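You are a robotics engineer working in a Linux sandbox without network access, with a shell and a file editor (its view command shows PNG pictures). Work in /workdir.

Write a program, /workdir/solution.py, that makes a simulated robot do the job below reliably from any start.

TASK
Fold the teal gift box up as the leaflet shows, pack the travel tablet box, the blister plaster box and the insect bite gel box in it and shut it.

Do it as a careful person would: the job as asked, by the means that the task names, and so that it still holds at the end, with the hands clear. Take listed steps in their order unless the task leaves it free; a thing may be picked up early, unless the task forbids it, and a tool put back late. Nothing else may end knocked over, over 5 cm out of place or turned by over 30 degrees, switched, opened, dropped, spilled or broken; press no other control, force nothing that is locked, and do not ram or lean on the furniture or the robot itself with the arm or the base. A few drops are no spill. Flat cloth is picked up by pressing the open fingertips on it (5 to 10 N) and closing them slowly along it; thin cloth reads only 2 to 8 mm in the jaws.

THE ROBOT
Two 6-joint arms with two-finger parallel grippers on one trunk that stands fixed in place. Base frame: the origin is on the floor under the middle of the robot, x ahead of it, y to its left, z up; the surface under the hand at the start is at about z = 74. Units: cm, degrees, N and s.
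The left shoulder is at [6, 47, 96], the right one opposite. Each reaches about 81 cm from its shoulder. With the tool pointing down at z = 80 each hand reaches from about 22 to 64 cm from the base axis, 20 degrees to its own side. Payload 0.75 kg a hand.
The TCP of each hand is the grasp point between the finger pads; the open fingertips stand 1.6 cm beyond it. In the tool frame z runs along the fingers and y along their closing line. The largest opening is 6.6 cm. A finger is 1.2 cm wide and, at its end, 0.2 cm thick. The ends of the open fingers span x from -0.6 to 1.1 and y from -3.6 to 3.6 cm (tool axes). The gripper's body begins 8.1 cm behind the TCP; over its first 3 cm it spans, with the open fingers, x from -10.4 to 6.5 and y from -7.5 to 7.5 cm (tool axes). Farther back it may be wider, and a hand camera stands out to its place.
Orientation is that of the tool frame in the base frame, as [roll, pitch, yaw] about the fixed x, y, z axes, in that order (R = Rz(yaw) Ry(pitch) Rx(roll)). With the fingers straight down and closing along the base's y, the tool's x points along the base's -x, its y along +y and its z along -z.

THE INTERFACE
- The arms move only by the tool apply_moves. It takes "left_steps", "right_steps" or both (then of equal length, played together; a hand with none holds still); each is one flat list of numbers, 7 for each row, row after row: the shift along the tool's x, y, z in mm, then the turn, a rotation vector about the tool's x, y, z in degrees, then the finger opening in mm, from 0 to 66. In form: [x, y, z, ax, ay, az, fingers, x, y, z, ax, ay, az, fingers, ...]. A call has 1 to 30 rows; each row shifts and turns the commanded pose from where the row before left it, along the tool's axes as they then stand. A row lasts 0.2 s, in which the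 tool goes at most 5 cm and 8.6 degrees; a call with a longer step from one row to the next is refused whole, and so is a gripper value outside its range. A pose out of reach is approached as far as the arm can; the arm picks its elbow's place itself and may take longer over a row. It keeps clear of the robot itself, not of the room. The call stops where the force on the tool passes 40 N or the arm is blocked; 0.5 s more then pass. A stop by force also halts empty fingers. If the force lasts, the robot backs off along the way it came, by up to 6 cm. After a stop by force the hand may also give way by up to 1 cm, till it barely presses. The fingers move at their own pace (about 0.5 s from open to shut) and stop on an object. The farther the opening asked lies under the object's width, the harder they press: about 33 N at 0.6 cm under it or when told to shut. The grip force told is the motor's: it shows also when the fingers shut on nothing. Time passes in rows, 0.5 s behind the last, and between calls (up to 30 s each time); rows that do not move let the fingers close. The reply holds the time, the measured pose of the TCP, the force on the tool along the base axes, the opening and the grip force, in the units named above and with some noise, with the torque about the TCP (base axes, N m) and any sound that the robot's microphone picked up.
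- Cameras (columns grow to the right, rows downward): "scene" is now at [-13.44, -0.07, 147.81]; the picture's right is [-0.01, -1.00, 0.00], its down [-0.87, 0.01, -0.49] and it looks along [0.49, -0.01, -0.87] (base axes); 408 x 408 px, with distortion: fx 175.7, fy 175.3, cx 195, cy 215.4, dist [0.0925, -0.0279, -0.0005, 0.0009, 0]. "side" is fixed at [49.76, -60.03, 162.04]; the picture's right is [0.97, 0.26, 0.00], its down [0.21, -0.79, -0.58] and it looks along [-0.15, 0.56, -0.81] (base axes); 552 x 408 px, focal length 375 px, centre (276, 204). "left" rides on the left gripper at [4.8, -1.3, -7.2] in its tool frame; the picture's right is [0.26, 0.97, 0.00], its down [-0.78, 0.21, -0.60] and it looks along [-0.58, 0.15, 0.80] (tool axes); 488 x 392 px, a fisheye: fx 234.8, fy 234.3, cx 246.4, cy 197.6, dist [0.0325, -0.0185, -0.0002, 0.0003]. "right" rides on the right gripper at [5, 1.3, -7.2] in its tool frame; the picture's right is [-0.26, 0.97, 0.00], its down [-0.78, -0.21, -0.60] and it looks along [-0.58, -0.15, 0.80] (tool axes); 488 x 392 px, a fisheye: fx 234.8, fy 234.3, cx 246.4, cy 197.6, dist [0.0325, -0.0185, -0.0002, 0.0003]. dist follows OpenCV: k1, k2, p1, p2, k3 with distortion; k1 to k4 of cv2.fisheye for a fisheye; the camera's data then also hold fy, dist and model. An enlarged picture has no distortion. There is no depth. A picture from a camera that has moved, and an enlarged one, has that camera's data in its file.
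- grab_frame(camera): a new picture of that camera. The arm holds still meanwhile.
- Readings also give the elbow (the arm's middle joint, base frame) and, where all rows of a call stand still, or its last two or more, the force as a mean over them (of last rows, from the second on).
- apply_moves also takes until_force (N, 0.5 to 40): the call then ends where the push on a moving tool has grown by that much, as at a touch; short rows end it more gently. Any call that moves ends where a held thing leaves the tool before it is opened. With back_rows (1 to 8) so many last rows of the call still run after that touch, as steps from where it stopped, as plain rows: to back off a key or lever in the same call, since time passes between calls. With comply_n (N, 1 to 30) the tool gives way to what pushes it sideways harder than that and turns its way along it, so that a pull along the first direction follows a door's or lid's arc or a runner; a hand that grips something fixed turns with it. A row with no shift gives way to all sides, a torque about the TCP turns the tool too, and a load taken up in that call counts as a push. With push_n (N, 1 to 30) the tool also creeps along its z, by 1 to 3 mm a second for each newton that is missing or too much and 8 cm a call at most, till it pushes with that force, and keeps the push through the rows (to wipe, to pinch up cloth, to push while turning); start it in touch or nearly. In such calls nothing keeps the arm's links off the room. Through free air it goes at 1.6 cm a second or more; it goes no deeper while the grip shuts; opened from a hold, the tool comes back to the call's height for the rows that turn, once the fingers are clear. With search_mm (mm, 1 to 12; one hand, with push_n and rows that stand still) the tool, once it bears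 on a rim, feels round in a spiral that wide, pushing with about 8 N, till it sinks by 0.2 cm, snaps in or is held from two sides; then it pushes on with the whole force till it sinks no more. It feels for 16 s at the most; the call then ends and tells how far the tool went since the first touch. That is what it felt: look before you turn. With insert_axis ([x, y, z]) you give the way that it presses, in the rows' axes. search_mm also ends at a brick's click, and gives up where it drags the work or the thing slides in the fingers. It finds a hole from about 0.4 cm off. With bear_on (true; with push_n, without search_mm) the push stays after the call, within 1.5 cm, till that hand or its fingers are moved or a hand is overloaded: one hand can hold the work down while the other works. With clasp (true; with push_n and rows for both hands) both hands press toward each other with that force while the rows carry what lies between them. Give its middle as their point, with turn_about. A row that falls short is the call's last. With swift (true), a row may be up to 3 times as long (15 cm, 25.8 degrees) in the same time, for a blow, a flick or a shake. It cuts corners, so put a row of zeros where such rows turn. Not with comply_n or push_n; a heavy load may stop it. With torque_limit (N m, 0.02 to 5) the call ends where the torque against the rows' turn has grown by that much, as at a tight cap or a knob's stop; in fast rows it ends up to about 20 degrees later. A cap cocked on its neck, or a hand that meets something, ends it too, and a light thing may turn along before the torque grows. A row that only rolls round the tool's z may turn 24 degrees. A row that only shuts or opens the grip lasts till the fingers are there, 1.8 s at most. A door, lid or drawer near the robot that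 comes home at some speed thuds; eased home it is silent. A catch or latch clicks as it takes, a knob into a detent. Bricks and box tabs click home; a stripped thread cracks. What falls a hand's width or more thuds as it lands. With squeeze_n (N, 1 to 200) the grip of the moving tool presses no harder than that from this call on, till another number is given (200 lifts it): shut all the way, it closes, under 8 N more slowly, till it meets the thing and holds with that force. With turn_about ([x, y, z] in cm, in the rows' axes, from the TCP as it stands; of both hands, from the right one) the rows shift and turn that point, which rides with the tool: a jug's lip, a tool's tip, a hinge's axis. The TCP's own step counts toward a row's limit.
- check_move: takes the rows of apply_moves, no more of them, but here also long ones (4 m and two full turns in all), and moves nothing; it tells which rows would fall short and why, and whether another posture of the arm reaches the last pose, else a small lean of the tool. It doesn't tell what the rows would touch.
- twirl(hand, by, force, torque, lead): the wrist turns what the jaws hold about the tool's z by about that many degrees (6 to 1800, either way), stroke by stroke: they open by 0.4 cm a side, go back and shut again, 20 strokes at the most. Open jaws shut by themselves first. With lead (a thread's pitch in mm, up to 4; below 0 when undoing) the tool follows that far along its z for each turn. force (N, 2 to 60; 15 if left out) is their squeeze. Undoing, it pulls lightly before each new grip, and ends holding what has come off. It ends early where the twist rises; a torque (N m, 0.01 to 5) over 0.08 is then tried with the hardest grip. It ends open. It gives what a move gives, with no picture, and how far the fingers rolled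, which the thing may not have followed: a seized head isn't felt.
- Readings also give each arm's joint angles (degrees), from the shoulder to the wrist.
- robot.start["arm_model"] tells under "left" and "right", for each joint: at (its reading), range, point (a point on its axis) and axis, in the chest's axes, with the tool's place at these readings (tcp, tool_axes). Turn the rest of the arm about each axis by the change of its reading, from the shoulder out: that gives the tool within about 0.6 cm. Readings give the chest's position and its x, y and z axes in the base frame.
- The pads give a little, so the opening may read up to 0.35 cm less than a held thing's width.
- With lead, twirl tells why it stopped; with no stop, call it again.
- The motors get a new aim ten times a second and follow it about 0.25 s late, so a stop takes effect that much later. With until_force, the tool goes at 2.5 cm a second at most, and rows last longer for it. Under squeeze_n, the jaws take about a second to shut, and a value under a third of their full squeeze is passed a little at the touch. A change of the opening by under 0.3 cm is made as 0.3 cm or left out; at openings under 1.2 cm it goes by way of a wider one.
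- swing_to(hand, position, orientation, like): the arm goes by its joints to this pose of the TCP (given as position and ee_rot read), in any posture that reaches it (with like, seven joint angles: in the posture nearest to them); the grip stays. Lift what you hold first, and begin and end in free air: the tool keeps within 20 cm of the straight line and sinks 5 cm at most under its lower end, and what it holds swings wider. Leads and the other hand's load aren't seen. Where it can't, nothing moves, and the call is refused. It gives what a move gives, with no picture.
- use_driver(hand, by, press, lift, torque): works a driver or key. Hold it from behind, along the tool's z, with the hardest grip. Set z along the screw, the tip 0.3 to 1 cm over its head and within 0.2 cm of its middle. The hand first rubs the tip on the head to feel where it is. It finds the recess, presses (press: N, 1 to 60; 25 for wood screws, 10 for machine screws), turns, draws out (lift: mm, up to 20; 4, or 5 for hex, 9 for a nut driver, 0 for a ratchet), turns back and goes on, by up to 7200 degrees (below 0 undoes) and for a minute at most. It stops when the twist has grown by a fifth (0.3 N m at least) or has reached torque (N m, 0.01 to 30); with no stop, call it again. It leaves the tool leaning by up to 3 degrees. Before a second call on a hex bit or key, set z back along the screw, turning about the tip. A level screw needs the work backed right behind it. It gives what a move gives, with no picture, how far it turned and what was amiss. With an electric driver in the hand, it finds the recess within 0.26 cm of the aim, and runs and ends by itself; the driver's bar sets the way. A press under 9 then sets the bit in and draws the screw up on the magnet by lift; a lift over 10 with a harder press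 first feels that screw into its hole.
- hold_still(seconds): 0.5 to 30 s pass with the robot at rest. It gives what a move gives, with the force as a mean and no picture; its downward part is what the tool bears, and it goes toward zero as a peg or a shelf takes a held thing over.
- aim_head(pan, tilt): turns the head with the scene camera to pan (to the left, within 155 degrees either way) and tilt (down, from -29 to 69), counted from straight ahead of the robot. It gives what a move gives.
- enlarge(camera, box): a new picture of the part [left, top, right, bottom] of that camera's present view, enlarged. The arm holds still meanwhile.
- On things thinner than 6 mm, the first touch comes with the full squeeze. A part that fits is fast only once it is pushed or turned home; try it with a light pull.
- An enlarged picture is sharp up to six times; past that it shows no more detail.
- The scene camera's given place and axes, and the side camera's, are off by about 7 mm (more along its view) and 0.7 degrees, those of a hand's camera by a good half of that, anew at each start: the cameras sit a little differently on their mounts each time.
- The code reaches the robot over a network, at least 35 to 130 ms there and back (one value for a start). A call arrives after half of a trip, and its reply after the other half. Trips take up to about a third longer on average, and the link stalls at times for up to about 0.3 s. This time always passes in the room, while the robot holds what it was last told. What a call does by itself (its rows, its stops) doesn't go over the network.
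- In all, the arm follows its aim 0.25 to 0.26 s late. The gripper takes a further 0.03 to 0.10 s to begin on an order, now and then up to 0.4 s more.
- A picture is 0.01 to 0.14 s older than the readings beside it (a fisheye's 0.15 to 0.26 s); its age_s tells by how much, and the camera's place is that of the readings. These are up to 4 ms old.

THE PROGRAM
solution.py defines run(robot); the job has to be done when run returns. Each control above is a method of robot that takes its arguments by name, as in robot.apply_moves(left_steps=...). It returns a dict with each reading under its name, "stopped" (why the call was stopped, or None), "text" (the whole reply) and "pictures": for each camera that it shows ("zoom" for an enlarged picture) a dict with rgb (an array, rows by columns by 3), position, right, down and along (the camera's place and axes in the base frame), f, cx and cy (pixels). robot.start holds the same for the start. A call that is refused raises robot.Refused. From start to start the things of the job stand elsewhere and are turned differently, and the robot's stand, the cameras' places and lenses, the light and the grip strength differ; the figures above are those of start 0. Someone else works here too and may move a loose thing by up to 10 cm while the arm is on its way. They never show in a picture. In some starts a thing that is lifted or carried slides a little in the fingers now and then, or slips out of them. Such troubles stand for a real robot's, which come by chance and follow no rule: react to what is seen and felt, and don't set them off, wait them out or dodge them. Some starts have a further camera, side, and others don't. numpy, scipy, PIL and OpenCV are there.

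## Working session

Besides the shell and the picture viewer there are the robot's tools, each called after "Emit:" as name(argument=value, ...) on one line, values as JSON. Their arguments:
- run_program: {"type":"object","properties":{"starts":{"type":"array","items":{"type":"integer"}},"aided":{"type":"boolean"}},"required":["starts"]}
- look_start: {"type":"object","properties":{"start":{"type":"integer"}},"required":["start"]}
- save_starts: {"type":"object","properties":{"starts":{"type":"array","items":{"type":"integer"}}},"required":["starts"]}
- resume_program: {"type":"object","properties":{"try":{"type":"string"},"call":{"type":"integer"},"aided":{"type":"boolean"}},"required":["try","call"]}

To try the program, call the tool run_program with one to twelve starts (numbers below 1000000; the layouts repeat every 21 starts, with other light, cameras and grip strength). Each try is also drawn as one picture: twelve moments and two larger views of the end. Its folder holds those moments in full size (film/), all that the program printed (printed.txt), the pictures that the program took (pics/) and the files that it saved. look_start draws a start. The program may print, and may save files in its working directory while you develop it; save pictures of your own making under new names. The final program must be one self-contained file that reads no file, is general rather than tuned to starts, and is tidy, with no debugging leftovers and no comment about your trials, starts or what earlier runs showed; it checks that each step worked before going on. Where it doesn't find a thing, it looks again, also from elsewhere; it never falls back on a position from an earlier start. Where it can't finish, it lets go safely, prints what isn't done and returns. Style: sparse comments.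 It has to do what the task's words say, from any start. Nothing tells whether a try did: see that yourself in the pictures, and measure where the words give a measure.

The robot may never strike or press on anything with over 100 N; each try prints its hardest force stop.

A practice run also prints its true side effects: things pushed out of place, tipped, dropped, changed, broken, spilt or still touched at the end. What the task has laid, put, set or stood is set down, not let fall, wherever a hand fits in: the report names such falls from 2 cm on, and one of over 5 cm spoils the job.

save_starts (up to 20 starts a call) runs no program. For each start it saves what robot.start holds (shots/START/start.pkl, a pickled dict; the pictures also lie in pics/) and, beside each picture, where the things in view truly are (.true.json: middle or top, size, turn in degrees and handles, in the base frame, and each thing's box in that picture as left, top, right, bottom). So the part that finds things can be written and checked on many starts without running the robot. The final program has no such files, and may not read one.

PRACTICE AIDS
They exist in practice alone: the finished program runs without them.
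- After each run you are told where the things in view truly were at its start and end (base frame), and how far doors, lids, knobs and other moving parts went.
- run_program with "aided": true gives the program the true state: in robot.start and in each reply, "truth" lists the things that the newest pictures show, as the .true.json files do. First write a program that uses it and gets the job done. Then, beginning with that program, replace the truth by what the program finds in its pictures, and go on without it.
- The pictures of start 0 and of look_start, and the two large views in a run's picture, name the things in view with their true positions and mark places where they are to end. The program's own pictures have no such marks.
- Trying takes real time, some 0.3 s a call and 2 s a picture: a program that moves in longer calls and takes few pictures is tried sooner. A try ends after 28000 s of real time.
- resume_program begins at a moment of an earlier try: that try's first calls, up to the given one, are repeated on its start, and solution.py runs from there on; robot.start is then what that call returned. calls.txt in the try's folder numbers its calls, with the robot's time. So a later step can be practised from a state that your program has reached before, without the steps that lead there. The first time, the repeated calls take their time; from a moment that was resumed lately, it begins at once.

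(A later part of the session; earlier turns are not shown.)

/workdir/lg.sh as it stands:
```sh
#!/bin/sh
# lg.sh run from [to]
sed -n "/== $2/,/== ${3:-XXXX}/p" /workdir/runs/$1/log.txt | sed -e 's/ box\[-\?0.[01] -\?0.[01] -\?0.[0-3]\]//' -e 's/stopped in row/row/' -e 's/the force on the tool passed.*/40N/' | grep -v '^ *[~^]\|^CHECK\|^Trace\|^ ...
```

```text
truly, parts that move: teal gift box inner wall turns from 90 (shut) to 0 (open) degrees: 0 at the start, 0 to 108.1 on the way, 97.5 at the end; teal gift box right front ear turns from 90 (shut) to 0 (open) degrees: -0 at the start, -25 to 168.7 on the way, 89.6 at the end; teal gift box wall top turns from 90 (shut) to 0 (open) degrees: -0 at the start, -0.1 to 97.5 on the way, 81.6 at the end; teal gift box front wall turns from 90 (shut) to 0 (open) degrees: -0 at the start, -0.1 to 90.7 on the way, 89.5 at the end; teal gift box right back ear turns from 90 (shut) to 0 (open) degrees: 0 at the start, -24.9 to 161.8 on the way, 89.5 at the end; teal gift box right lid wing turns from 90 (shut) to 0 (open) degrees: 0 at the start, 0 to 172 on the way, 94.1 at the end; teal gift box right side turns from 90 (shut) to 0 (open) degrees: 0 at the start, 0 to 145.4 on the way, 89.2 at the end; teal gift box lid turns from 90 (shut) to 0 (open) degrees: 0 at the start, -3.1 to 92.5 on the way, 92.5 at the end
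{'FW': 90, 'WT': 82, 'IW': 98, 'BW': 88, 'LID': 100, 'FL': 54, 's-': 90, 'e--': 93, 'e-+': 88, 'w-': 97, 's+': 90, 'e+-': 90, 'e++': 88, 'w+': 97, 'T': 0} calls 515

start 5: the program ran to its end; ended at 1032 s after 509 calls; force stops 0; side effects: none; picture: runs/072_start5/film.png
truly, at the start (base frame, cm): teal gift box middle [38.8, 5.7, 74.1], turned -174.0 degrees; travel tablet box middle [44.7, 31.7, 74.9], turned 88.0 degrees; teal gift box inside top [38.8, 5.5, 74.3], turned -174.0 degrees; blister plaster box middle [60.3, 36.1, 74.8], turned 69.0 degrees; insect bite gel box middle [46.9, -33.7, 75.0], turned -110.0 degrees; teal gift box right back ear middle [28.8, -5.4, 74.1], turned to 0.0 degrees (shut 90.0, open 0.0); teal gift box right lid wing middle [30.7, -15.1, 74.1], turned to 0.0 degrees (shut 90.0, open 0.0); teal gift box right side middle [27.8, 4.6, 74.1], turned to 0.0 degrees (shut 90.0, open 0.0); teal gift box back wall middle [39.8, -4.3, 74.1], turned to -0.0 degrees (shut 90.0, open 0.0); teal gift box inner wall middle [37.3, 21.1, 74.1], turned to 0.0 degrees (shut 90.0, open 0.0); teal gift box lid middle [40.7, -13.9, 74.1], turned to 0.0 degrees (shut 90.0, open 0.0); teal gift box wall top middle [37.5, 18.4, 74.1], turned to -0.0 degrees (shut 90.0, open 0.0); teal gift box front wall middle [37.8, 15.7, 74.1], turned to -0.0 degrees (shut 90.0, open 0.0); teal gift box right front ear middle [26.8, 14.8, 74.1], turned to -0.0 degrees (shut 90.0, open 0.0); teal gift box left front ear middle [48.8, 17.0, 74.1], turned to -0.0 degrees (shut 90.0, open 0.0); teal gift box lid flap middle [41.6, -22.9, 74.1], turned to 0.0 degrees (shut 90.0, open 0.0)
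truly, at the end (base frame, cm): teal gift box middle [41.7, 3.1, 74.1], turned 177.0 degrees; travel tablet box middle [36.9, 1.9, 75.2], turned 86.0 degrees; teal gift box inside top [41.7, 3.0, 74.3], turned 177.0 degrees; blister plaster box middle [46.0, 1.8, 75.1], turned -94.0 degrees; insect bite gel box middle [41.6, 3.1, 75.3], turned -93.0 degrees; teal gift box wall top middle [42.2, 10.5, 79.0], turned to 85.8 degrees (shut 90.0, open 0.0); teal gift box right front ear middle [36.4, 10.8, 76.6], turned to 89.6 degrees (shut 90.0, open 0.0); teal gift box front wall middle [42.2, 10.8, 76.6], turned to 89.5 degrees (shut 90.0, open 0.0); teal gift box inner wall middle [42.2, 10.1, 76.6], turned to 94.7 degrees (shut 90.0, open 0.0); teal gift box lid flap middle [42.1, 9.7, 76.8], turned to 85.0 degrees (shut 90.0, open 0.0); teal gift box left front ear middle [47.9, 10.1, 76.6], turned to 89.6 degrees (shut 90.0, open 0.0); face cream pot middle [42.7, 81.7, 110.9], turned -81.0 degrees; camomile tea box middle [42.5, -84.5, 84.0], turned -90.0 degrees; teal gift box back wall middle [41.3, -4.6, 76.6], turned to 87.4 degrees (shut 90.0, open 0.0); teal gift box right back ear middle [35.3, -3.8, 76.6], turned to 89.6 degrees (shut 90.0, open 0.0); teal gift box right side middle [33.1, 3.6, 76.6], turned to 89.3 degrees (shut 90.0, open 0.0)
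truly, parts that move: teal gift box right back ear turns from 90 (shut) to 0 (open) degrees: 0 at the start, -23.9 to 164.8 on the way, 89.6 at the end; teal gift box right lid wing turns from 90 (shut) to 0 (open) degrees: 0 at the start, 0 to 172 on the way, 94.2 at the end; teal gift box right side turns from 90 (shut) to 0 (open) degrees: 0 at the start, 0 to 145 on the way, 89.3 at the end; teal gift box back wall turns from 90 (shut) to 0 (open) degrees: -0 at the start, -0 to 90.6 on the way, 87.4 at the end; teal gift box inner wall turns from 90 (shut) to 0 (open) degrees: 0 at the start, -0.1 to 110.1 on the way, 94.7 at the end; teal gift box lid turns from 90 (shut) to 0 (open) degrees: 0 at the start, -10.7 to 93.2 on the way, 93.2 at the end; teal gift box wall top turns from 90 (shut) to 0 (open) degrees: -0 at the start, -0 to 97.1 on the way, 85.8 at the end; teal gift box front wall turns from 90 (shut) to 0 (open) degrees: -0 at the start, -0 to 90.7 on the way, 89.5 at the end
{'FW': 90, 'WT': 82, 'IW': 98, 'BW': 88, 'LID': 96, 'FL': 59, 's-': 90, 'e--': 93, 'e-+': 87, 'w-': 97, 's+': 90, 'e+-': 95, 'e++': 89, 'w+': 97, 'T': 0} calls 509

start 6: the program ran to its end; ended at 1088 s after 491 calls; force stops 0; side effects: travel box is still touched; picture: runs/072_start6/film.png
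truly, at the start (base frame, cm): teal gift box middle [38.4, 3.2, 74.1], turned 169.0 degrees; travel tablet box middle [64.1, 24.3, 74.9], turned 79.0 degrees; teal gift box inside top [38.4, 3.0, 74.3], turned 169.0 degrees; blister plaster box middle [49.1, 29.3, 74.8], turned 139.0 degrees; insect bite gel box middle [41.0, -32.7, 75.0], turned -138.0 degrees; teal gift box inner wall middle [41.4, 18.4, 74.1], turned to 0.0 degrees (shut 90.0, open 0.0); teal gift box lid middle [34.6, -16.0, 74.1], turned to -0.0 degrees (shut 90.0, open 0.0); teal gift box wall top middle [40.9, 15.8, 74.1], turned to -0.0 degrees (shut 90.0, open 0.0); teal gift box back wall middle [36.4, -6.7, 74.1], turned to -0.0 degrees (shut 90.0, open 0.0); teal gift box front wall middle [40.4, 13.1, 74.1], turned to -0.0 degrees (shut 90.0, open 0.0); teal gift box right lid wing middle [24.7, -14.4, 74.1], turned to 0.0 degrees (shut 90.0, open 0.0); teal gift box right front ear middle [29.6, 15.4, 74.1], turned to -0.0 degrees (shut 90.0, open 0.0); teal gift box right back ear middle [25.6, -4.5, 74.1], turned to 0.0 degrees (shut 90.0, open 0.0); teal gift box lid flap middle [32.8, -25.0, 74.1], turned to 0.0 degrees (shut 90.0, open 0.0); teal gift box left lid wing middle [44.4, -18.3, 74.1], turned to 0.0 degrees (shut 90.0, open 0.0); teal gift box left back ear middle [47.3, -8.8, 74.1], turned to 0.0 degrees (shut 90.0, open 0.0)
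truly, at the end (base frame, cm): teal gift box middle [42.7, 2.5, 74.1], turned 173.0 degrees; travel tablet box middle [61.8, 30.3, 74.9], turned -176.0 degrees; teal gift box inside top [42.7, 2.3, 74.3], turned 173.0 degrees; blister plaster box middle [45.4, 30.3, 74.8], turned 180.0 degrees; insect bite gel box middle [50.3, -44.0, 75.0], turned 180.0 degrees; teal gift box back wall middle [41.4, -7.5, 74.2], turned to 0.0 degrees (shut 90.0, open 0.0); teal gift box left back ear middle [47.7, -5.5, 76.6], turned to 91.7 degrees (shut 90.0, open 0.0); teal gift box right back ear middle [35.6, -4.1, 76.8], turned to 87.9 degrees (shut 90.0, open 0.0); teal gift box left side middle [51.3, 1.4, 76.6], turned to 89.6 degrees (shut 90.0, open 0.0); teal gift box right side middle [33.9, 3.6, 76.6], turned to 84.7 degrees (shut 90.0, open 0.0); teal gift box left front ear middle [49.4, 9.1, 76.6], turned to 87.4 degrees (shut 90.0, open 0.0); teal gift box right front ear middle [37.7, 10.4, 76.8], turned to 92.1 degrees (shut 90.0, open 0.0); teal gift box front wall middle [43.9, 11.6, 76.0], turned to 51.3 degrees (shut 90.0, open 0.0); teal gift box inner wall middle [43.8, 11.0, 79.9], turned to 54.4 degrees (shut 90.0, open 0.0); teal gift box lid middle [40.2, -17.0, 74.2], turned to -0.0 degrees (shut 90.0, open 0.0); teal gift box wall top middle [44.1, 13.0, 78.3], turned to 41.6 degrees (shut 90.0, open 0.0)
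truly, parts that move: teal gift box inner wall turns from 90 (shut) to 0 (open) degrees: 0 at the start, 0 to 95 on the way, 54.4 at the end; teal gift box lid turns from 90 (shut) to 0 (open) degrees: -0 at the start, -0 to -0 on the way, -0 at the end; teal gift box wall top turns from 90 (shut) to 0 (open) degrees: -0 at the start, -0 to 97.6 on the way, 41.6 at the end; teal gift box back wall turns from 90 (shut) to 0 (open) degrees: -0 at the start, -0 to -0 on the way, 0 at the end; teal gift box front wall turns from 90 (shut) to 0 (open) degrees: -0 at the start, -0.1 to 90.6 on the way, 51.3 at the end; teal gift box right lid wing turns from 90 (shut) to 0 (open) degrees: 0 at the start, 0 to 0.1 on the way, 0.1 at the end; teal gift box right front ear turns from 90 (shut) to 0 (open) degrees: -0 at the start, -23.3 to 170.3 on the way, 92.1 at the end; teal gift box right back ear turns from 90 (shut) to 0 (open) degrees: 0 at the start, -23.3 to 164 on the way, 87.9 at the end
fold_front <run_path>.Failed: rolling the front wall into its slots
{'FW': 56, 'WT': 26, 'IW': 68, 'BW': 0, 'LID': 0, 'FL': 0, 's-': 88, 'e--': 88, 'e-+': 92, 'w-': 0, 's+': 57, 'e+-': 93, 'e++': 89, 'w+': 0, 'T': 0} calls 491

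start 7: the program ran to its end; ended at 1350 s after 694 calls; force stops 0; side effects: none; picture: runs/072_start7/film.png
truly, at the start (base frame, cm): teal gift box middle [47.1, -2.2, 74.1], turned 172.0 degrees; travel tablet box middle [47.0, 28.6, 74.9], turned 33.0 degrees; teal gift box inside top [47.1, -2.4, 74.3], turned 172.0 degrees; blister plaster box middle [63.7, 27.2, 74.8], turned 64.0 degrees; insect bite gel box middle [69.9, -42.5, 75.0], turned 100.0 degrees; teal gift box right lid wing middle [34.4, -20.5, 74.1], turned to 0.0 degrees (shut 90.0, open 0.0); teal gift box lid middle [44.4, -21.6, 74.1], turned to -0.0 degrees (shut 90.0, open 0.0); teal gift box right back ear middle [34.8, -10.6, 74.1], turned to 0.0 degrees (shut 90.0, open 0.0); teal gift box back wall middle [45.7, -12.2, 74.1], turned to -0.0 degrees (shut 90.0, open 0.0); teal gift box lid flap middle [43.1, -30.6, 74.1], turned to 0.0 degrees (shut 90.0, open 0.0); teal gift box left lid wing middle [54.2, -23.4, 74.1], turned to 0.0 degrees (shut 90.0, open 0.0); teal gift box right side middle [36.2, -0.6, 74.1], turned to -0.0 degrees (shut 90.0, open 0.0); teal gift box left back ear middle [56.7, -13.7, 74.1], turned to 0.0 degrees (shut 90.0, open 0.0); teal gift box right front ear middle [37.7, 9.5, 74.1], turned to -0.0 degrees (shut 90.0, open 0.0); teal gift box left side middle [58.1, -3.8, 74.1], turned to 0.0 degrees (shut 90.0, open 0.0); teal gift box wall top middle [49.0, 10.5, 74.1], turned to -0.0 degrees (shut 90.0, open 0.0)
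truly, at the end (base frame, cm): teal gift box middle [43.8, 4.1, 74.1], turned -175.0 degrees; travel tablet box middle [39.0, 3.1, 75.2], turned -86.0 degrees; teal gift box inside top [43.8, 4.0, 74.3], turned -175.0 degrees; blister plaster box middle [48.4, 3.8, 75.1], turned -86.0 degrees; insect bite gel box middle [43.6, 3.6, 75.3], turned -86.0 degrees; teal gift box wall top middle [43.2, 11.4, 79.0], turned to 88.9 degrees (shut 90.0, open 0.0); teal gift box front wall middle [43.2, 11.8, 76.6], turned to 89.5 degrees (shut 90.0, open 0.0); teal gift box right front ear middle [37.5, 11.0, 76.6], turned to 89.6 degrees (shut 90.0, open 0.0); teal gift box inner wall middle [43.2, 11.1, 76.6], turned to 91.6 degrees (shut 90.0, open 0.0); teal gift box lid flap middle [43.3, 10.7, 77.0], turned to 85.6 degrees (shut 90.0, open 0.0); teal gift box left front ear middle [48.9, 11.9, 76.6], turned to 89.6 degrees (shut 90.0, open 0.0); teal gift box lid middle [43.9, 3.4, 79.0], turned to 92.6 degrees (shut 90.0, open 0.0); teal gift box right back ear middle [38.5, -3.7, 76.5], turned to 89.4 degrees (shut 90.0, open 0.0); teal gift box right side middle [35.2, 3.4, 76.6], turned to 89.9 degrees (shut 90.0, open 0.0); teal gift box right lid wing middle [35.8, 3.0, 77.1], turned to 93.9 degrees (shut 90.0, open 0.0)
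truly, parts that move: teal gift box right lid wing turns from 90 (shut) to 0 (open) degrees: 0 at the start, 0 to 172 on the way, 93.9 at the end; teal gift box lid turns from 90 (shut) to 0 (open) degrees: -0 at the start, -0.2 to 92.6 on the way, 92.6 at the end; teal gift box right back ear turns from 90 (shut) to 0 (open) degrees: 0 at the start, -59.8 to 159.3 on the way, 89.4 at the end; teal gift box back wall turns from 90 (shut) to 0 (open) degrees: -0 at the start, -0 to 90.6 on the way, 87.2 at the end; teal gift box lid flap turns from 90 (shut) to 0 (open) degrees: 0 at the start, -27.2 to 104.4 on the way, 85.6 at the end; teal gift box left lid wing turns from 90 (shut) to 0 (open) degrees: 0 at the start, -0.3 to 172 on the way, 94.1 at the end; teal gift box right side turns from 90 (shut) to 0 (open) degrees: -0 at the start, -0 to 155.8 on the way, 89.9 at the end; teal gift box left back ear turns from 90 (shut) to 0 (open) degrees: 0 at the start, -64.3 to 172 on the way, 89.4 at the end
{'FW': 90, 'WT': 82, 'IW': 98, 'BW': 88, 'LID': 94, 'FL': 69, 's-': 90, 'e--': 88, 'e-+': 91, 'w-': 97, 's+': 90, 'e+-': 94, 'e++': 86, 'w+': 97, 'T': 0} calls 694

start 8: the program ran to its end; ended at 928 s after 457 calls; force stops 3, the hardest at 40 N; side effects: travel box is still touched; travel box left back ear is still touched; picture: runs/072_start8/film.png
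truly, at the start (base frame, cm): teal gift box middle [41.1, 15.3, 74.1], turned -174.0 degrees; travel tablet box middle [52.0, 39.9, 74.9], turned 135.0 degrees; teal gift box inside top [41.2, 15.1, 74.3], turned -174.0 degrees; blister plaster box middle [45.3, 52.2, 74.8], turned -141.0 degrees; insect bite gel box middle [39.3, -27.1, 75.0], turned -64.0 degrees; teal gift box right back ear middle [31.2, 4.2, 74.1], turned to 0.0 degrees (shut 90.0, open 0.0); teal gift box right lid wing middle [33.2, -5.6, 74.1], turned to 0.0 degrees (shut 90.0, open 0.0); teal gift box back wall middle [42.2, 5.2, 74.1], turned to -0.0 degrees (shut 90.0, open 0.0); teal gift box lid middle [43.2, -4.3, 74.1], turned to 0.0 degrees (shut 90.0, open 0.0); teal gift box right side middle [30.1, 14.1, 74.1], turned to 0.0 degrees (shut 90.0, open 0.0); teal gift box inner wall middle [39.5, 30.7, 74.1], turned to 0.0 degrees (shut 90.0, open 0.0); teal gift box wall top middle [39.8, 28.0, 74.1], turned to -0.0 degrees (shut 90.0, open 0.0); teal gift box front wall middle [40.1, 25.3, 74.1], turned to -0.0 degrees (shut 90.0, open 0.0); teal gift box lid flap middle [44.1, -13.3, 74.1], turned to 0.0 degrees (shut 90.0, open 0.0); teal gift box right front ear middle [29.1, 24.3, 74.1], turned to -0.0 degrees (shut 90.0, open 0.0); teal gift box left front ear middle [51.1, 26.6, 74.1], turned to -0.0 degrees (shut 90.0, open 0.0)
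truly, at the end (base frame, cm): teal gift box middle [42.0, 6.9, 74.1], turned 172.0 degrees; travel tablet box middle [52.0, 39.9, 74.9], turned 135.0 degrees; teal gift box inside top [41.9, 6.7, 74.3], turned 172.0 degrees; blister plaster box middle [45.3, 52.2, 74.8], turned -141.0 degrees; insect bite gel box middle [50.2, -43.6, 75.0], turned -180.0 degrees; teal gift box left back ear middle [46.9, -0.9, 76.6], turned to 96.2 degrees (shut 90.0, open 0.0); teal gift box back wall middle [40.6, -3.1, 74.2], turned to 0.2 degrees (shut 90.0, open 0.0); teal gift box right back ear middle [35.0, 0.3, 76.6], turned to 86.4 degrees (shut 90.0, open 0.0); teal gift box left side middle [50.5, 5.7, 76.6], turned to 89.3 degrees (shut 90.0, open 0.0); teal gift box lid middle [39.3, -12.6, 74.2], turned to -0.3 degrees (shut 90.0, open 0.0); teal gift box right side middle [33.3, 8.0, 76.6], turned to 89.2 degrees (shut 90.0, open 0.0); teal gift box left lid wing middle [49.2, -14.3, 74.2], turned to 0.1 degrees (shut 90.0, open 0.0); teal gift box inner wall middle [42.9, 13.8, 76.6], turned to 91.7 degrees (shut 90.0, open 0.0); teal gift box left front ear middle [48.7, 13.3, 76.6], turned to 89.6 degrees (shut 90.0, open 0.0); teal gift box front wall middle [43.0, 14.5, 76.6], turned to 89.4 degrees (shut 90.0, open 0.0); teal gift box wall top middle [43.0, 14.1, 79.0], turned to 87.4 degrees (shut 90.0, open 0.0)
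truly, parts that move: teal gift box right back ear turns from 90 (shut) to 0 (open) degrees: 0 at the start, -18.2 to 162 on the way, 86.4 at the end; teal gift box right lid wing turns from 90 (shut) to 0 (open) degrees: 0 at the start, 0 to 0.1 on the way, 0.1 at the end; teal gift box back wall turns from 90 (shut) to 0 (open) degrees: -0 at the start, -0 to 0.8 on the way, 0.2 at the end; teal gift box lid turns from 90 (shut) to 0 (open) degrees: 0 at the start, -0.3 to 0.1 on the way, -0.3 at the end; teal gift box right side turns from 90 (shut) to 0 (open) degrees: 0 at the start, 0 to 142.9 on the way, 89.2 at the end; teal gift box inner wall turns from 90 (shut) to 0 (open) degrees: 0 at the start, -0.1 to 108.7 on the way, 91.7 at the end; teal gift box wall top turns from 90 (shut) to 0 (open) degrees: -0 at the start, -0 to 96.6 on the way, 87.4 at the end; teal gift box front wall turns from 90 (shut) to 0 (open) degrees: -0 at the start, -0.1 to 90.6 on the way, 89.4 at the end
fold_front <run_path>.Failed: rolling the front wall into its slots
{'FW': 91, 'WT': 86, 'IW': 67, 'BW': 0, 'LID': 0, 'FL': 0, 's-': 90, 'e--': 87, 'e-+': 91, 'w-': 0, 's+': 90, 'e+-': 94, 'e++': 89, 'w+': 0, 'T': 0} calls 457

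start 9: the program ran to its end; ended at 1056 s after 529 calls; force stops 0; side effects: none; picture: runs/072_start9/film.png
truly, at the start (base frame, cm): teal gift box middle [44.6, -1.8, 74.1], turned 170.0 degrees; travel tablet box middle [43.4, 26.3, 74.9], turned 157.0 degrees; teal gift box inside top [44.6, -2.0, 74.3], turned 170.0 degrees; blister plaster box middle [58.4, 19.7, 74.8], turned 138.0 degrees; insect bite gel box middle [65.8, -37.4, 75.0], turned -162.0 degrees; teal gift box right front ear middle [35.6, 10.2, 74.1], turned to -0.0 degrees (shut 90.0, open 0.0); teal gift box right back ear middle [31.9, -9.7, 74.1], turned to 0.0 degrees (shut 90.0, open 0.0); teal gift box right side middle [33.7, 0.2, 74.1], turned to 0.0 degrees (shut 90.0, open 0.0); teal gift box right lid wing middle [31.2, -19.6, 74.1], turned to 0.0 degrees (shut 90.0, open 0.0); teal gift box wall top middle [46.9, 10.8, 74.1], turned to -0.0 degrees (shut 90.0, open 0.0); teal gift box inner wall middle [47.4, 13.4, 74.1], turned to 0.0 degrees (shut 90.0, open 0.0); teal gift box front wall middle [46.4, 8.1, 74.1], turned to -0.0 degrees (shut 90.0, open 0.0); teal gift box back wall middle [42.8, -11.7, 74.1], turned to -0.0 degrees (shut 90.0, open 0.0); teal gift box lid middle [41.1, -21.1, 74.1], turned to -0.0 degrees (shut 90.0, open 0.0); teal gift box lid flap middle [39.4, -30.1, 74.1], turned to 0.0 degrees (shut 90.0, open 0.0); teal gift box left back ear middle [53.7, -13.7, 74.1], turned to 0.0 degrees (shut 90.0, open 0.0)
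truly, at the end (base frame, cm): teal gift box middle [41.5, 3.1, 74.1], turned 175.0 degrees; travel tablet box middle [36.9, 3.2, 75.2], turned 85.0 degrees; teal gift box inside top [41.5, 2.9, 74.3], turned 175.0 degrees; blister plaster box middle [45.8, 1.7, 75.1], turned 84.0 degrees; insect bite gel box middle [41.3, 3.1, 75.3], turned -95.0 degrees; teal gift box wall top middle [42.1, 10.4, 78.9], turned to 90.8 degrees (shut 90.0, open 0.0); teal gift box right front ear middle [36.4, 10.9, 76.6], turned to 89.6 degrees (shut 90.0, open 0.0); teal gift box front wall middle [42.1, 10.8, 76.6], turned to 89.4 degrees (shut 90.0, open 0.0); teal gift box inner wall middle [42.1, 10.1, 76.6], turned to 89.8 degrees (shut 90.0, open 0.0); teal gift box lid flap middle [42.1, 9.7, 76.9], turned to 85.4 degrees (shut 90.0, open 0.0); teal gift box left front ear middle [47.9, 10.0, 76.6], turned to 89.6 degrees (shut 90.0, open 0.0); teal gift box right side middle [32.9, 3.8, 76.6], turned to 89.3 degrees (shut 90.0, open 0.0); teal gift box right lid wing middle [33.4, 3.3, 77.1], turned to 93.5 degrees (shut 90.0, open 0.0); teal gift box lid middle [41.5, 2.4, 78.9], turned to 92.8 degrees (shut 90.0, open 0.0); teal gift box back wall middle [40.9, -4.6, 76.6], turned to 87.4 degrees (shut 90.0, open 0.0); teal gift box right back ear middle [35.0, -3.7, 76.6], turned to 89.5 degrees (shut 90.0, open 0.0)
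truly, parts that move: teal gift box right front ear turns from 90 (shut) to 0 (open) degrees: -0 at the start, -32.4 to 166.5 on the way, 89.6 at the end; teal gift box right back ear turns from 90 (shut) to 0 (open) degrees: 0 at the start, -32.4 to 165 on the way, 89.5 at the end; teal gift box right side turns from 90 (shut) to 0 (open) degrees: 0 at the start, 0 to 148.1 on the way, 89.3 at the end; teal gift box right lid wing turns from 90 (shut) to 0 (open) degrees: 0 at the start, 0 to 172 on the way, 93.5 at the end; teal gift box wall top turns from 90 (shut) to 0 (open) degrees: -0 at the start, -0 to 97.5 on the way, 90.8 at the end; teal gift box inner wall turns from 90 (shut) to 0 (open) degrees: 0 at the start, -0.1 to 109.7 on the way, 89.8 at the end; teal gift box front wall turns from 90 (shut) to 0 (open) degrees: -0 at the start, -0.1 to 90.6 on the way, 89.4 at the end; teal gift box back wall turns from 90 (shut) to 0 (open) degrees: -0 at the start, -0 to 90.5 on the way, 87.4 at the end
{'FW': 90, 'WT': 82, 'IW': 98, 'BW': 91, 'LID': 87, 'FL': 66, 's-': 90, 'e--': 89, 'e-+': 91, 'w-': 97, 's+': 90, 'e+-': 90, 'e++': 90, 'w+': 97, 'T': 0} calls 529

start 12: the program ran to its end; ended at 1079 s after 524 calls; force stops 1, the hardest at 40 N; side effects: none; picture: runs/072_start12/film.png
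truly, at the start (base frame, cm): teal gift box middle [37.6, 12.8, 74.1], turned 167.0 degrees; travel tablet box middle [56.5, 27.7, 74.9], turned -34.0 degrees; teal gift box inside top [37.6, 12.6, 74.3], turned 167.0 degrees; blister plaster box middle [43.4, 50.9, 74.8], turned 146.0 degrees; insect bite gel box middle [50.2, -21.6, 75.0], turned 165.0 degrees; teal gift box lid middle [33.2, -6.3, 74.1], turned to -0.0 degrees (shut 90.0, open 0.0); teal gift box back wall middle [35.4, 3.0, 74.1], turned to -0.0 degrees (shut 90.0, open 0.0); teal gift box left lid wing middle [42.9, -8.9, 74.1], turned to 0.0 degrees (shut 90.0, open 0.0); teal gift box left back ear middle [46.2, 0.6, 74.1], turned to 0.0 degrees (shut 90.0, open 0.0); teal gift box lid flap middle [31.2, -15.2, 74.1], turned to 0.0 degrees (shut 90.0, open 0.0); teal gift box right lid wing middle [23.4, -4.4, 74.1], turned to 0.0 degrees (shut 90.0, open 0.0); teal gift box right back ear middle [24.6, 5.5, 74.1], turned to 0.0 degrees (shut 90.0, open 0.0); teal gift box left side middle [48.4, 10.3, 74.1], turned to 0.0 degrees (shut 90.0, open 0.0); teal gift box right side middle [26.8, 15.3, 74.1], turned to -0.0 degrees (shut 90.0, open 0.0); teal gift box inner wall middle [41.1, 27.9, 74.1], turned to 0.0 degrees (shut 90.0, open 0.0); teal gift box wall top middle [40.5, 25.3, 74.1], turned to -0.0 degrees (shut 90.0, open 0.0)
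truly, at the end (base frame, cm): teal gift box middle [42.0, 3.1, 74.1], turned 180.0 degrees; travel tablet box middle [37.4, 2.5, 75.2], turned -92.0 degrees; teal gift box inside top [42.0, 2.9, 74.3], turned 180.0 degrees; blister plaster box middle [46.8, 2.0, 75.1], turned 89.0 degrees; insect bite gel box middle [42.1, 3.1, 75.3], turned -91.0 degrees; camomile tea box middle [42.5, -74.5, 84.0], turned -90.0 degrees; camomile tea box middle [49.8, -74.5, 84.0], turned -90.0 degrees; teal gift box wall top middle [42.1, 10.5, 79.0], turned to 83.2 degrees (shut 90.0, open 0.0); teal gift box right front ear middle [36.3, 10.5, 76.6], turned to 89.6 degrees (shut 90.0, open 0.0); teal gift box front wall middle [42.1, 10.8, 76.6], turned to 89.5 degrees (shut 90.0, open 0.0); teal gift box inner wall middle [42.1, 10.1, 76.7], turned to 97.3 degrees (shut 90.0, open 0.0); teal gift box lid flap middle [42.1, 9.7, 77.0], turned to 85.7 degrees (shut 90.0, open 0.0); teal gift box left front ear middle [47.8, 10.4, 76.6], turned to 89.6 degrees (shut 90.0, open 0.0); teal gift box back wall middle [42.0, -4.7, 76.6], turned to 87.4 degrees (shut 90.0, open 0.0); teal gift box right back ear middle [36.0, -4.2, 76.6], turned to 89.6 degrees (shut 90.0, open 0.0); teal gift box lid middle [42.0, 2.4, 79.0], turned to 92.5 degrees (shut 90.0, open 0.0)
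truly, parts that move: teal gift box lid turns from 90 (shut) to 0 (open) degrees: -0 at the start, -2.1 to 92.5 on the way, 92.5 at the end; teal gift box back wall turns from 90 (shut) to 0 (open) degrees: -0 at the start, -0 to 90.6 on the way, 87.4 at the end; teal gift box left lid wing turns from 90 (shut) to 0 (open) degrees: 0 at the start, 0 to 172 on the way, 94.2 at the end; teal gift box left back ear turns from 90 (shut) to 0 (open) degrees: 0 at the start, -54.4 to 172 on the way, 89.5 at the end; teal gift box lid flap turns from 90 (shut) to 0 (open) degrees: 0 at the start, -25.1 to 104.7 on the way, 85.7 at the end; teal gift box right lid wing turns from 90 (shut) to 0 (open) degrees: 0 at the start, 0 to 172 on the way, 94.8 at the end; teal gift box right back ear turns from 90 (shut) to 0 (open) degrees: 0 at the start, -29.8 to 161.9 on the way, 89.6 at the end; teal gift box left side turns from 90 (shut) to 0 (open) degrees: 0 at the start, 0 to 154.5 on the way, 89.2 at the end
{'FW': 90, 'WT': 82, 'IW': 98, 'BW': 88, 'LID': 97, 'FL': 60, 's-': 90, 'e--': 88, 'e-+': 93, 'w-': 97, 's+': 90, 'e+-': 93, 'e++': 88, 'w+': 97, 'T': 0} calls 524

start 17: the program ran to its end; ended at 1113 s after 520 calls; force stops 0; side effects: none; picture: runs/072_start17/film.png
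truly, at the start (base frame, cm): teal gift box middle [48.2, -14.9, 74.1], turned 10.0 degrees; travel tablet box middle [39.7, 25.9, 74.9], turned 83.0 degrees; teal gift box inside top [48.2, -14.7, 74.3], turned 10.0 degrees; blister plaster box middle [50.1, 24.6, 74.8], turned 20.0 degrees; insect bite gel box middle [57.8, -40.2, 75.0], turned 109.0 degrees; teal gift box left side middle [37.3, -16.7, 74.1], turned to 0.0 degrees (shut 90.0, open 0.0); teal gift box left front ear middle [39.1, -26.8, 74.1], turned to -0.0 degrees (shut 90.0, open 0.0); teal gift box left back ear middle [35.6, -6.9, 74.1], turned to 0.0 degrees (shut 90.0, open 0.0); teal gift box front wall middle [49.9, -24.8, 74.1], turned to -0.0 degrees (shut 90.0, open 0.0); teal gift box back wall middle [46.5, -4.9, 74.1], turned to -0.0 degrees (shut 90.0, open 0.0); teal gift box left lid wing middle [34.9, 3.1, 74.1], turned to 0.0 degrees (shut 90.0, open 0.0); teal gift box lid flap middle [43.3, 13.4, 74.1], turned to 0.0 degrees (shut 90.0, open 0.0); teal gift box wall top middle [50.4, -27.5, 74.1], turned to -0.0 degrees (shut 90.0, open 0.0); teal gift box inner wall middle [50.8, -30.1, 74.1], turned to 0.0 degrees (shut 90.0, open 0.0); teal gift box lid middle [44.8, 4.5, 74.1], turned to 0.0 degrees (shut 90.0, open 0.0); teal gift box right side middle [59.1, -13.0, 74.1], turned to 0.0 degrees (shut 90.0, open 0.0)
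truly, at the end (base frame, cm): teal gift box middle [41.8, -4.2, 74.1], turned 1.0 degrees; travel tablet box middle [37.2, -4.0, 75.2], turned 92.0 degrees; teal gift box inside top [41.8, -4.0, 74.3], turned 1.0 degrees; blister plaster box middle [46.3, -3.7, 75.1], turned -88.0 degrees; insect bite gel box middle [41.8, -3.4, 75.3], turned -89.0 degrees; teal gift box wall top middle [41.9, -11.6, 79.0], turned to 89.2 degrees (shut 90.0, open 0.0); teal gift box left front ear middle [36.1, -11.7, 76.6], turned to 89.6 degrees (shut 90.0, open 0.0); teal gift box front wall middle [41.9, -11.9, 76.6], turned to 89.5 degrees (shut 90.0, open 0.0); teal gift box inner wall middle [41.9, -11.2, 76.6], turned to 91.3 degrees (shut 90.0, open 0.0); teal gift box lid flap middle [41.9, -10.8, 77.0], turned to 85.5 degrees (shut 90.0, open 0.0); teal gift box right front ear middle [47.6, -11.5, 76.6], turned to 89.6 degrees (shut 90.0, open 0.0); teal gift box back wall middle [41.6, 3.6, 76.6], turned to 87.4 degrees (shut 90.0, open 0.0); teal gift box lid middle [41.8, -3.5, 78.9], turned to 92.7 degrees (shut 90.0, open 0.0); teal gift box left side middle [33.1, -4.4, 76.6], turned to 89.2 degrees (shut 90.0, open 0.0); teal gift box left lid wing middle [33.7, -3.9, 77.1], turned to 94.3 degrees (shut 90.0, open 0.0); teal gift box left back ear middle [35.7, 3.0, 76.6], turned to 89.5 degrees (shut 90.0, open 0.0)
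truly, parts that move: teal gift box left side turns from 90 (shut) to 0 (open) degrees: 0 at the start, 0 to 145.2 on the way, 89.2 at the end; teal gift box left front ear turns from 90 (shut) to 0 (open) degrees: -0 at the start, -24.2 to 170.5 on the way, 89.6 at the end; teal gift box left back ear turns from 90 (shut) to 0 (open) degrees: 0 at the start, -24.1 to 163.3 on the way, 89.5 at the end; teal gift box front wall turns from 90 (shut) to 0 (open) degrees: -0 at the start, -0.1 to 90.5 on the way, 89.5 at the end; teal gift box back wall turns from 90 (shut) to 0 (open) degrees: -0 at the start, -0 to 90.6 on the way, 87.4 at the end; teal gift box left lid wing turns from 90 (shut) to 0 (open) degrees: 0 at the start, -0.2 to 172 on the way, 94.3 at the end; teal gift box lid flap turns from 90 (shut) to 0 (open) degrees: 0 at the start, -23.6 to 104 on the way, 85.5 at the end; teal gift box wall top turns from 90 (shut) to 0 (open) degrees: -0 at the start, -0 to 97.5 on the way, 89.2 at the end
{'FW': 90, 'WT': 82, 'IW': 98, 'BW': 88, 'LID': 99, 'FL': 55, 's-': 90, 'e--': 90, 'e-+': 94, 'w-': 97, 's+': 90, 'e+-': 92, 'e++': 90, 'w+': 97, 'T': 0} calls 520
```

```bash
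cd /workdir; cp -r dev dev_bak_072; ./lg.sh 072_start6 fold_front | grep -v '^prised' | cut -c1-140 | head -36; echo; ./lg.sh 072_start8 fold_front | grep -v '^prised' | cut -c1-150 | head -40
```

```text
== fold_front
close    rfe=92 (-1.43,0.25)(4.54,0.06) w=5.83 g=8 F=[-9 11 18]
nudge    IW=12 LS=92 WT=0 (-4.53,2.87)(0.24,3.53) w=4.68 g=3 F=[ 20 -12  -7]
nudge    LS=90 RS=92 (-4.64,3.17)(0.10,3.82) w=4.64 g=2 F=[-13   9   4]
feel 0.29 RS=85
raised   FW=91 IW=36 WT=63 lfe=90 rfe=96 (-2.38,5.14)(0.34,3.06) w=3.28 g=2 F=[-7  7 11]
tuck     FW=88 IW=31 LS=90 RS=90 WT=97 rfe=90 (-2.31,3.84)(0.60,2.35) w=3.13 g=2 F=[-8  6  8]
tucked   FW=88 IW=50 WT=98 (-2.78,1.81)(0.28,1.83) w=2.92 g=2 F=[-12  11   7]
seat     IW=63 WT=96 (-2.03,1.68)(0.23,1.74) w=2.12 g=20 F=[-13  15   6]
seat     IW=68 WT=93 (-1.91,1.81)(0.17,1.70) w=1.94 g=17 F=[ 12 -17  -4]
seat     IW=77 WT=86 (-1.71,1.95)(0.14,1.68) w=1.73 g=21 F=[ 12 -18  -5]
seat     IW=78 WT=86 (-1.68,1.95)(0.19,1.92) w=1.73 g=21 F=[-10   9  10]
seat     FW=90 IW=83 RS=89 WT=82 rfe=90 (-1.76,1.75)(0.24,1.97) w=1.87 g=21 F=[-10   9  16]
seat     FW=91 IW=86 WT=79 lfe=92 rfe=92 (-1.79,1.50)(0.42,1.97) w=2.12 g=21 F=[-11  12  13]
STOP the rolled wall is not in the jaws 
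look22 FW=60/51 WT=12/57 IW=88/47 s-=86/90 s+=58/85 e+-=93/88 ERR[-0.4 0.1 -0.9] 
nudge    FW=36 IW=53 RS=92 WT=62 lfe=87 rfe=88 box[-0.4 0.1 -0.9] (-4.33,2.92)(0.19,3.56) w=4.43 g=1 F=[-11   8   4]
tuck     FW=69 IW=73 WT=47 lfe=88 rfe=111 box[-0.5 0.1 -1.2] (-2.35,4.80)(1.16,2.97) w=3.82 g=19 F=[-15  17  18]
tuck     FW=47 RS=85 WT=31 lfe=87 rfe=92 box[-0.5 0.2 -1.3] (-1.94,3.39)(2.03,1.45) w=4.28 g=19 F=[-12  15   8]
tucked   FW=73 IW=75 lfe=88 box[-0.6 0.2 -1.4] (-3.13,1.99)(1.29,2.09) w=4.28 g=19 F=[-18  19  12]
seat     FW=72 IW=77 WT=32 box[-0.6 0.2 -1.4] (-2.98,1.96)(1.41,2.11) w=4.25 g=18 F=[-17  17   8]
seat     FW=65 IW=78 WT=34 rfe=90 box[-0.6 0.2 -1.3] (-2.60,1.86)(1.79,1.68) w=4.25 g=18 F=[  6 -10   0]
seat     FW=58 IW=79 WT=35 rfe=85 box[-0.6 0.2 -1.3] (-2.34,2.05)(1.98,1.48) w=4.21 g=18 F=[  8 -10  -1]
seat     FW=60 IW=82 RS=89 WT=39 rfe=88 box[-0.6 0.2 -1.3] (-2.06,1.42)(2.26,1.47) w=4.18 g=17 F=[-12  14   6]
STOP the rolled wall is not in the jaws  box[-0.6 0.2 -1.3]
look23 FW=60/51 WT=8/44 IW=77/47 s+=58/85 e+-=93/88 ERR[-0.3 0.1 -0.5] mv[-0.3 0.1 -0.8] 
nudge    FW=36 IW=49 RS=91 WT=57 box[-0.3 0.1 -0.5] (-4.50,3.14)(0.21,3.81) w=4.61 g=1 F=[-12   9   3]
tuck     FW=67 IW=83 LS=92 RS=92 WT=38 lfe=104 rfe=105 box[-0.4 0.2 -0.9] (-2.23,4.75)(1.29,2.94) w=3.82 g=18 F=[-14  18  18]
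tuck     LS=90 lfe=90 box[-0.5 0.3 -1.5] (-2.24,4.76)(1.28,2.94) w=3.82 g=19 F=[-12  15  16]
tuck     FW=51 IW=74 RS=85 WT=32 lfe=87 rfe=92 box[-0.5 0.3 -1.4] (-2.19,3.79)(1.93,1.79) w=4.43 g=17 F=[-12  14   9]
tucked   FW=73 IW=78 RS=87 WT=35 lfe=88 rfe=105 box[-0.6 0.3 -1.6] (-3.12,2.09)(1.38,2.20) w=4.36 g=20 F=[-17  18  12]
seat      box[-0.6 0.3 -1.6] (-3.14,2.10)(1.36,2.25) w=4.36 g=20 F=[-16  16   8]
seat     FW=66 IW=83 RS=88 rfe=96 box[-0.6 0.3 -1.6] (-2.78,2.04)(1.63,1.84) w=4.28 g=18 F=[  7 -11   0]
seat     FW=60 IW=84 WT=36 rfe=88 box[-0.6 0.3 -1.6] (-2.44,2.17)(1.94,1.60) w=4.28 g=18 F=[  7 -10   1]
seat     FW=61 IW=86 LS=90 RS=90 lfe=93 rfe=92 box[-0.6 0.3 -1.6] (-2.12,1.60)(2.23,1.63) w=4.21 g=17 F=[-14  15   8]
STOP the rolled wall is not in the jaws  box[-0.6 0.3 -1.6]

== fold_front
close    RS=66 rfe=93 (-1.35,0.17)(4.64,-0.02) w=5.85 g=9 F=[-3  8 13]
nudge    IW=13 LS=92 WT=0 (-4.42,2.98)(0.23,3.64) w=4.56 g=2 F=[ 19 -12  -7]
nudge    LS=89 RS=92 rfe=91 (-4.52,2.86)(0.13,3.54) w=4.56 g=2 F=[-12  10   4]
feel 0.19 RS=83
raised   FW=91 IW=38 LS=88 WT=56 lfe=90 rfe=96 (-2.30,5.22)(0.36,3.16) w=3.23 g=2 F=[-8  8 11]
tuck     IW=35 LS=89 RS=89 WT=85 lfe=92 rfe=94 (-2.45,4.06)(0.36,2.60) w=3.03 g=2 F=[-6  6  9]
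tucked   IW=49 LS=90 RS=90 WT=97 lfe=90 rfe=91 (-2.79,1.95)(0.24,1.97) w=2.89 g=1 F=[-11  13   6]
seat     IW=61 lfe=90 rfe=90 (-1.99,1.90)(0.19,1.96) w=2.04 g=30 F=[-13  15   5]
seat     FW=89 IW=80 RS=89 WT=84 rfe=90 (-1.56,2.03)(0.20,1.95) w=1.63 g=30 F=[ 11 -12  -3]
seat     FW=90 IW=105 WT=70 (-1.09,2.14)(0.16,1.97) w=1.12 g=23 F=[ 11 -12  -1]
seat     IW=106 (-0.95,1.97)(0.21,1.96) w=1.02 g=20 F=[-11  13  10]
seat     FW=90 IW=109 WT=69 rfe=90 (-0.94,1.83)(0.24,1.96) w=1.05 g=21 F=[-10  14  14]
seat     IW=105 WT=75 (-0.81,1.70)(0.45,1.98) w=1.16 g=25 F=[-13  19  15]
ridge    IW=102 WT=79 box[-0.5 -0.4 0.6] F=[ 0 -2  4] e=[-2.91  5.33 -1.45]
ridge     box[-0.5 -0.4 0.6] F=[1 2 4] e=[-2.86  5.44 -1.89]
ridge     box[-0.5 -0.4 0.6] F=[-4 -4  4] e=[-2.76  5.64 -2.29]
look20 FW=91 WT=52/78 IW=54/100 s-=88 s+=57/89 e+-=94/90 mv[-0.2 -2.6 0.9] 
look21 WT=63/78 IW=54/100 s+=89 
look22 WT=69/78 IW=54/100 mv[-0.1 0.1 -1.7] 
STOP row 6 (left hand): 40N
look23 WT=74/78 IW=57/100 mv[1.3 -1.9 -3.6] 
look24 WT=80 IW=60/100 mv[2.0 -1.2 1.1] 
tucked   IW=99 WT=80 (-2.51,1.23)(0.45,1.26) w=2.82 g=0 F=[-6  8  3]
seat     FW=90 IW=100 WT=80 box[-0.2 0.4 0.3] (-0.82,1.33)(0.14,1.36) w=0.82 g=32 F=[-6  9  5]
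seat     FW=90 IW=101 WT=80 box[-0.2 0.4 0.3] (-0.84,1.28)(0.15,1.24) w=0.85 g=31 F=[ 13 -16  -6]
seat     IW=102 WT=78 box[-0.1 0.4 0.4] (-0.86,1.28)(0.22,1.14) w=0.95 g=31 F=[ 13 -20  -7]
seat     IW=100 WT=80 box[-0.1 0.3 0.4] (-0.80,1.23)(0.16,1.22) w=0.82 g=31 F=[-10   9   6]
seat     IW=98 WT=83 box[-0.1 0.3 0.5] (-0.78,1.07)(0.23,1.19) w=0.88 g=31 F=[-9 11 10]
seat     IW=96 WT=85 box[-0.1 0.3 0.4] (-0.80,1.06)(0.48,1.32) w=1.16 g=31 F=[-10  17  12]
ridge     box[-0.3 -1.1 0.3] F=[-4 -4  5] e=[-3.03  4.87 -1.81]
ridge     box[-0.3 -1.1 0.3] F=[ 0 -1  4] e=[-2.95  4.97 -2.11]
ridge     box[-0.2 -1.0 0.3] F=[4 3 4] e=[-2.87  5.03 -2.28]
look25 IW=63/95 e+-=94/90 mv[-0.0 -1.8 0.0] 
look26 IW=63/95 
look27 IW=63/95 mv[0.7 -1.3 -0.1] 
STOP row 5 (left hand): 40N
look28 IW=61/95 mv[1.5 -1.6 -2.5] 
look29 IW=61/95 mv[2.1 -1.5 0.1] 
tucked    (-2.47,1.13)(0.53,1.18) w=2.86 g=0 F=[-10  12   3]
```

```bash
cd /workdir && grep -n -i 'click\|heard' runs/072_start8/calls.txt | head -3; head -3 runs/072_start8/calls.txt | cut -c1-150; for s in 1 2 3 5 7 9 12 17; do echo "## $s $(grep CHECK runs/072_start$s/log.txt | awk '{printf "%s ", $4}') | $(grep -c ^close runs/072_start$s/log.txt) prises"; grep -h '^STOP\|fault 0.0[2-9]\|fault 0.[1-9]' runs/072_start$s/log.txt | cut -c1-120; grep '^seat' runs/072_start$s/log.txt | sed 's/.*)(\(.*\)) w=\([0-9.]*\) g=\([0-9]*\) F=[^]]*]/\1 \2 \3/' | tr '\n' '|'; echo; grep '^rim' runs/072_start$s/log.txt | sed 's/.*)(/(/'; done
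```

```text
1 1.1 s swing_to
2 3.0 s swing_to
3 3.0 s grab_frame
## 1 39 69 88 197 254 321 375 440 525 563  | 4 prises
STOP the rolled wall is not in the jaws 
0.09,2.21 2.02 23|0.12,2.17 1.85 19|0.11,2.17 1.8 17|0.14,2.32 1.8 18|0.26,2.37 2.0 22|0.07,1.84 1.82 22|0.09,1.80 1.2 23|0.08,1.74 0.97 23|0.07,1.77 0.85 22 heard: click, click|0.16,1.78 0.93 24|
(-0.64,5.10) w=1.73 g=0 F=[ 10 -10  21]
## 2 39 87 96 185 246 298 356 424 511 549  | 5 prises
0.12,1.82 2.09 32|0.08,1.81 1.32 27|0.08,1.77 0.94 28|0.09,1.77 0.84 26 heard: click, click|0.16,1.78 0.91 27|
(-0.81,4.88) w=1.73 g=0 F=[ 3 -4 19]
## 3 39 47 65 162 217 271 325 394 478 515  | 4 prises
0.17,1.69 2.01 32|0.12,1.72 1.21 29|0.10,1.64 0.93 33|0.13,1.65 0.84 29 heard: click, click|0.20,1.65 0.93 33|
(-0.29,4.96) w=1.71 g=0 F=[ 2 -1 21]
## 5 39 67 76 161 219 266 308 371 469 509  | 4 prises
STOP the travel tablet box is not in the jaws BW=30
0.39,1.83 2.04 32|0.39,1.81 1.5 33|0.32,1.80 0.95 33|0.34,1.84 0.83 33 heard: click, click|0.39,1.86 0.92 32|
(-0.63,4.85) w=1.72 g=0 F=[ 5 -5 19]
## 7 39 124 142 340 401 456 501 574 656 694  | 6 prises
0.17,1.63 2.09 30|0.06,1.61 1.42 24|0.05,1.56 0.96 31|0.11,1.58 0.84 32|0.17,1.58 0.9 31 heard: click, click|
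(-0.66,5.08) w=1.74 g=0 F=[ 8 -8 20]
## 9 39 85 94 192 245 296 337 408 490 529  | 4 prises
0.06,1.68 2.01 31|0.09,1.69 0.99 22|0.05,1.58 0.95 33|0.09,1.62 0.84 32|0.15,1.64 0.91 34 heard: click, click|
(-0.80,5.06) w=1.71 g=0 F=[ 2  0 19]
## 12 39 84 103 188 249 294 336 405 486 524  | 4 prises
STOP stopped in row 1 (right hand): the force on the tool passed its limit at 40 N (the readings are from after the stop
0.21,2.02 2.01 33|0.22,2.04 1.63 20|0.21,2.04 1.12 29|0.17,2.02 1.05 27|0.28,2.02 0.92 33|0.51,2.03 1.16 33 heard: click, click|
(-0.36,4.97) w=1.73 g=0 F=[ 13 -13  21]
## 17 39 85 104 186 249 297 341 401 482 520  | 4 prises
0.31,1.84 2.01 32|0.29,1.82 1.43 33|0.25,1.82 0.99 24|0.27,1.84 0.82 32 heard: click, click|0.37,1.83 0.88 34|
(-0.41,4.97) w=1.73 g=0 F=[ 6  5 20]
```

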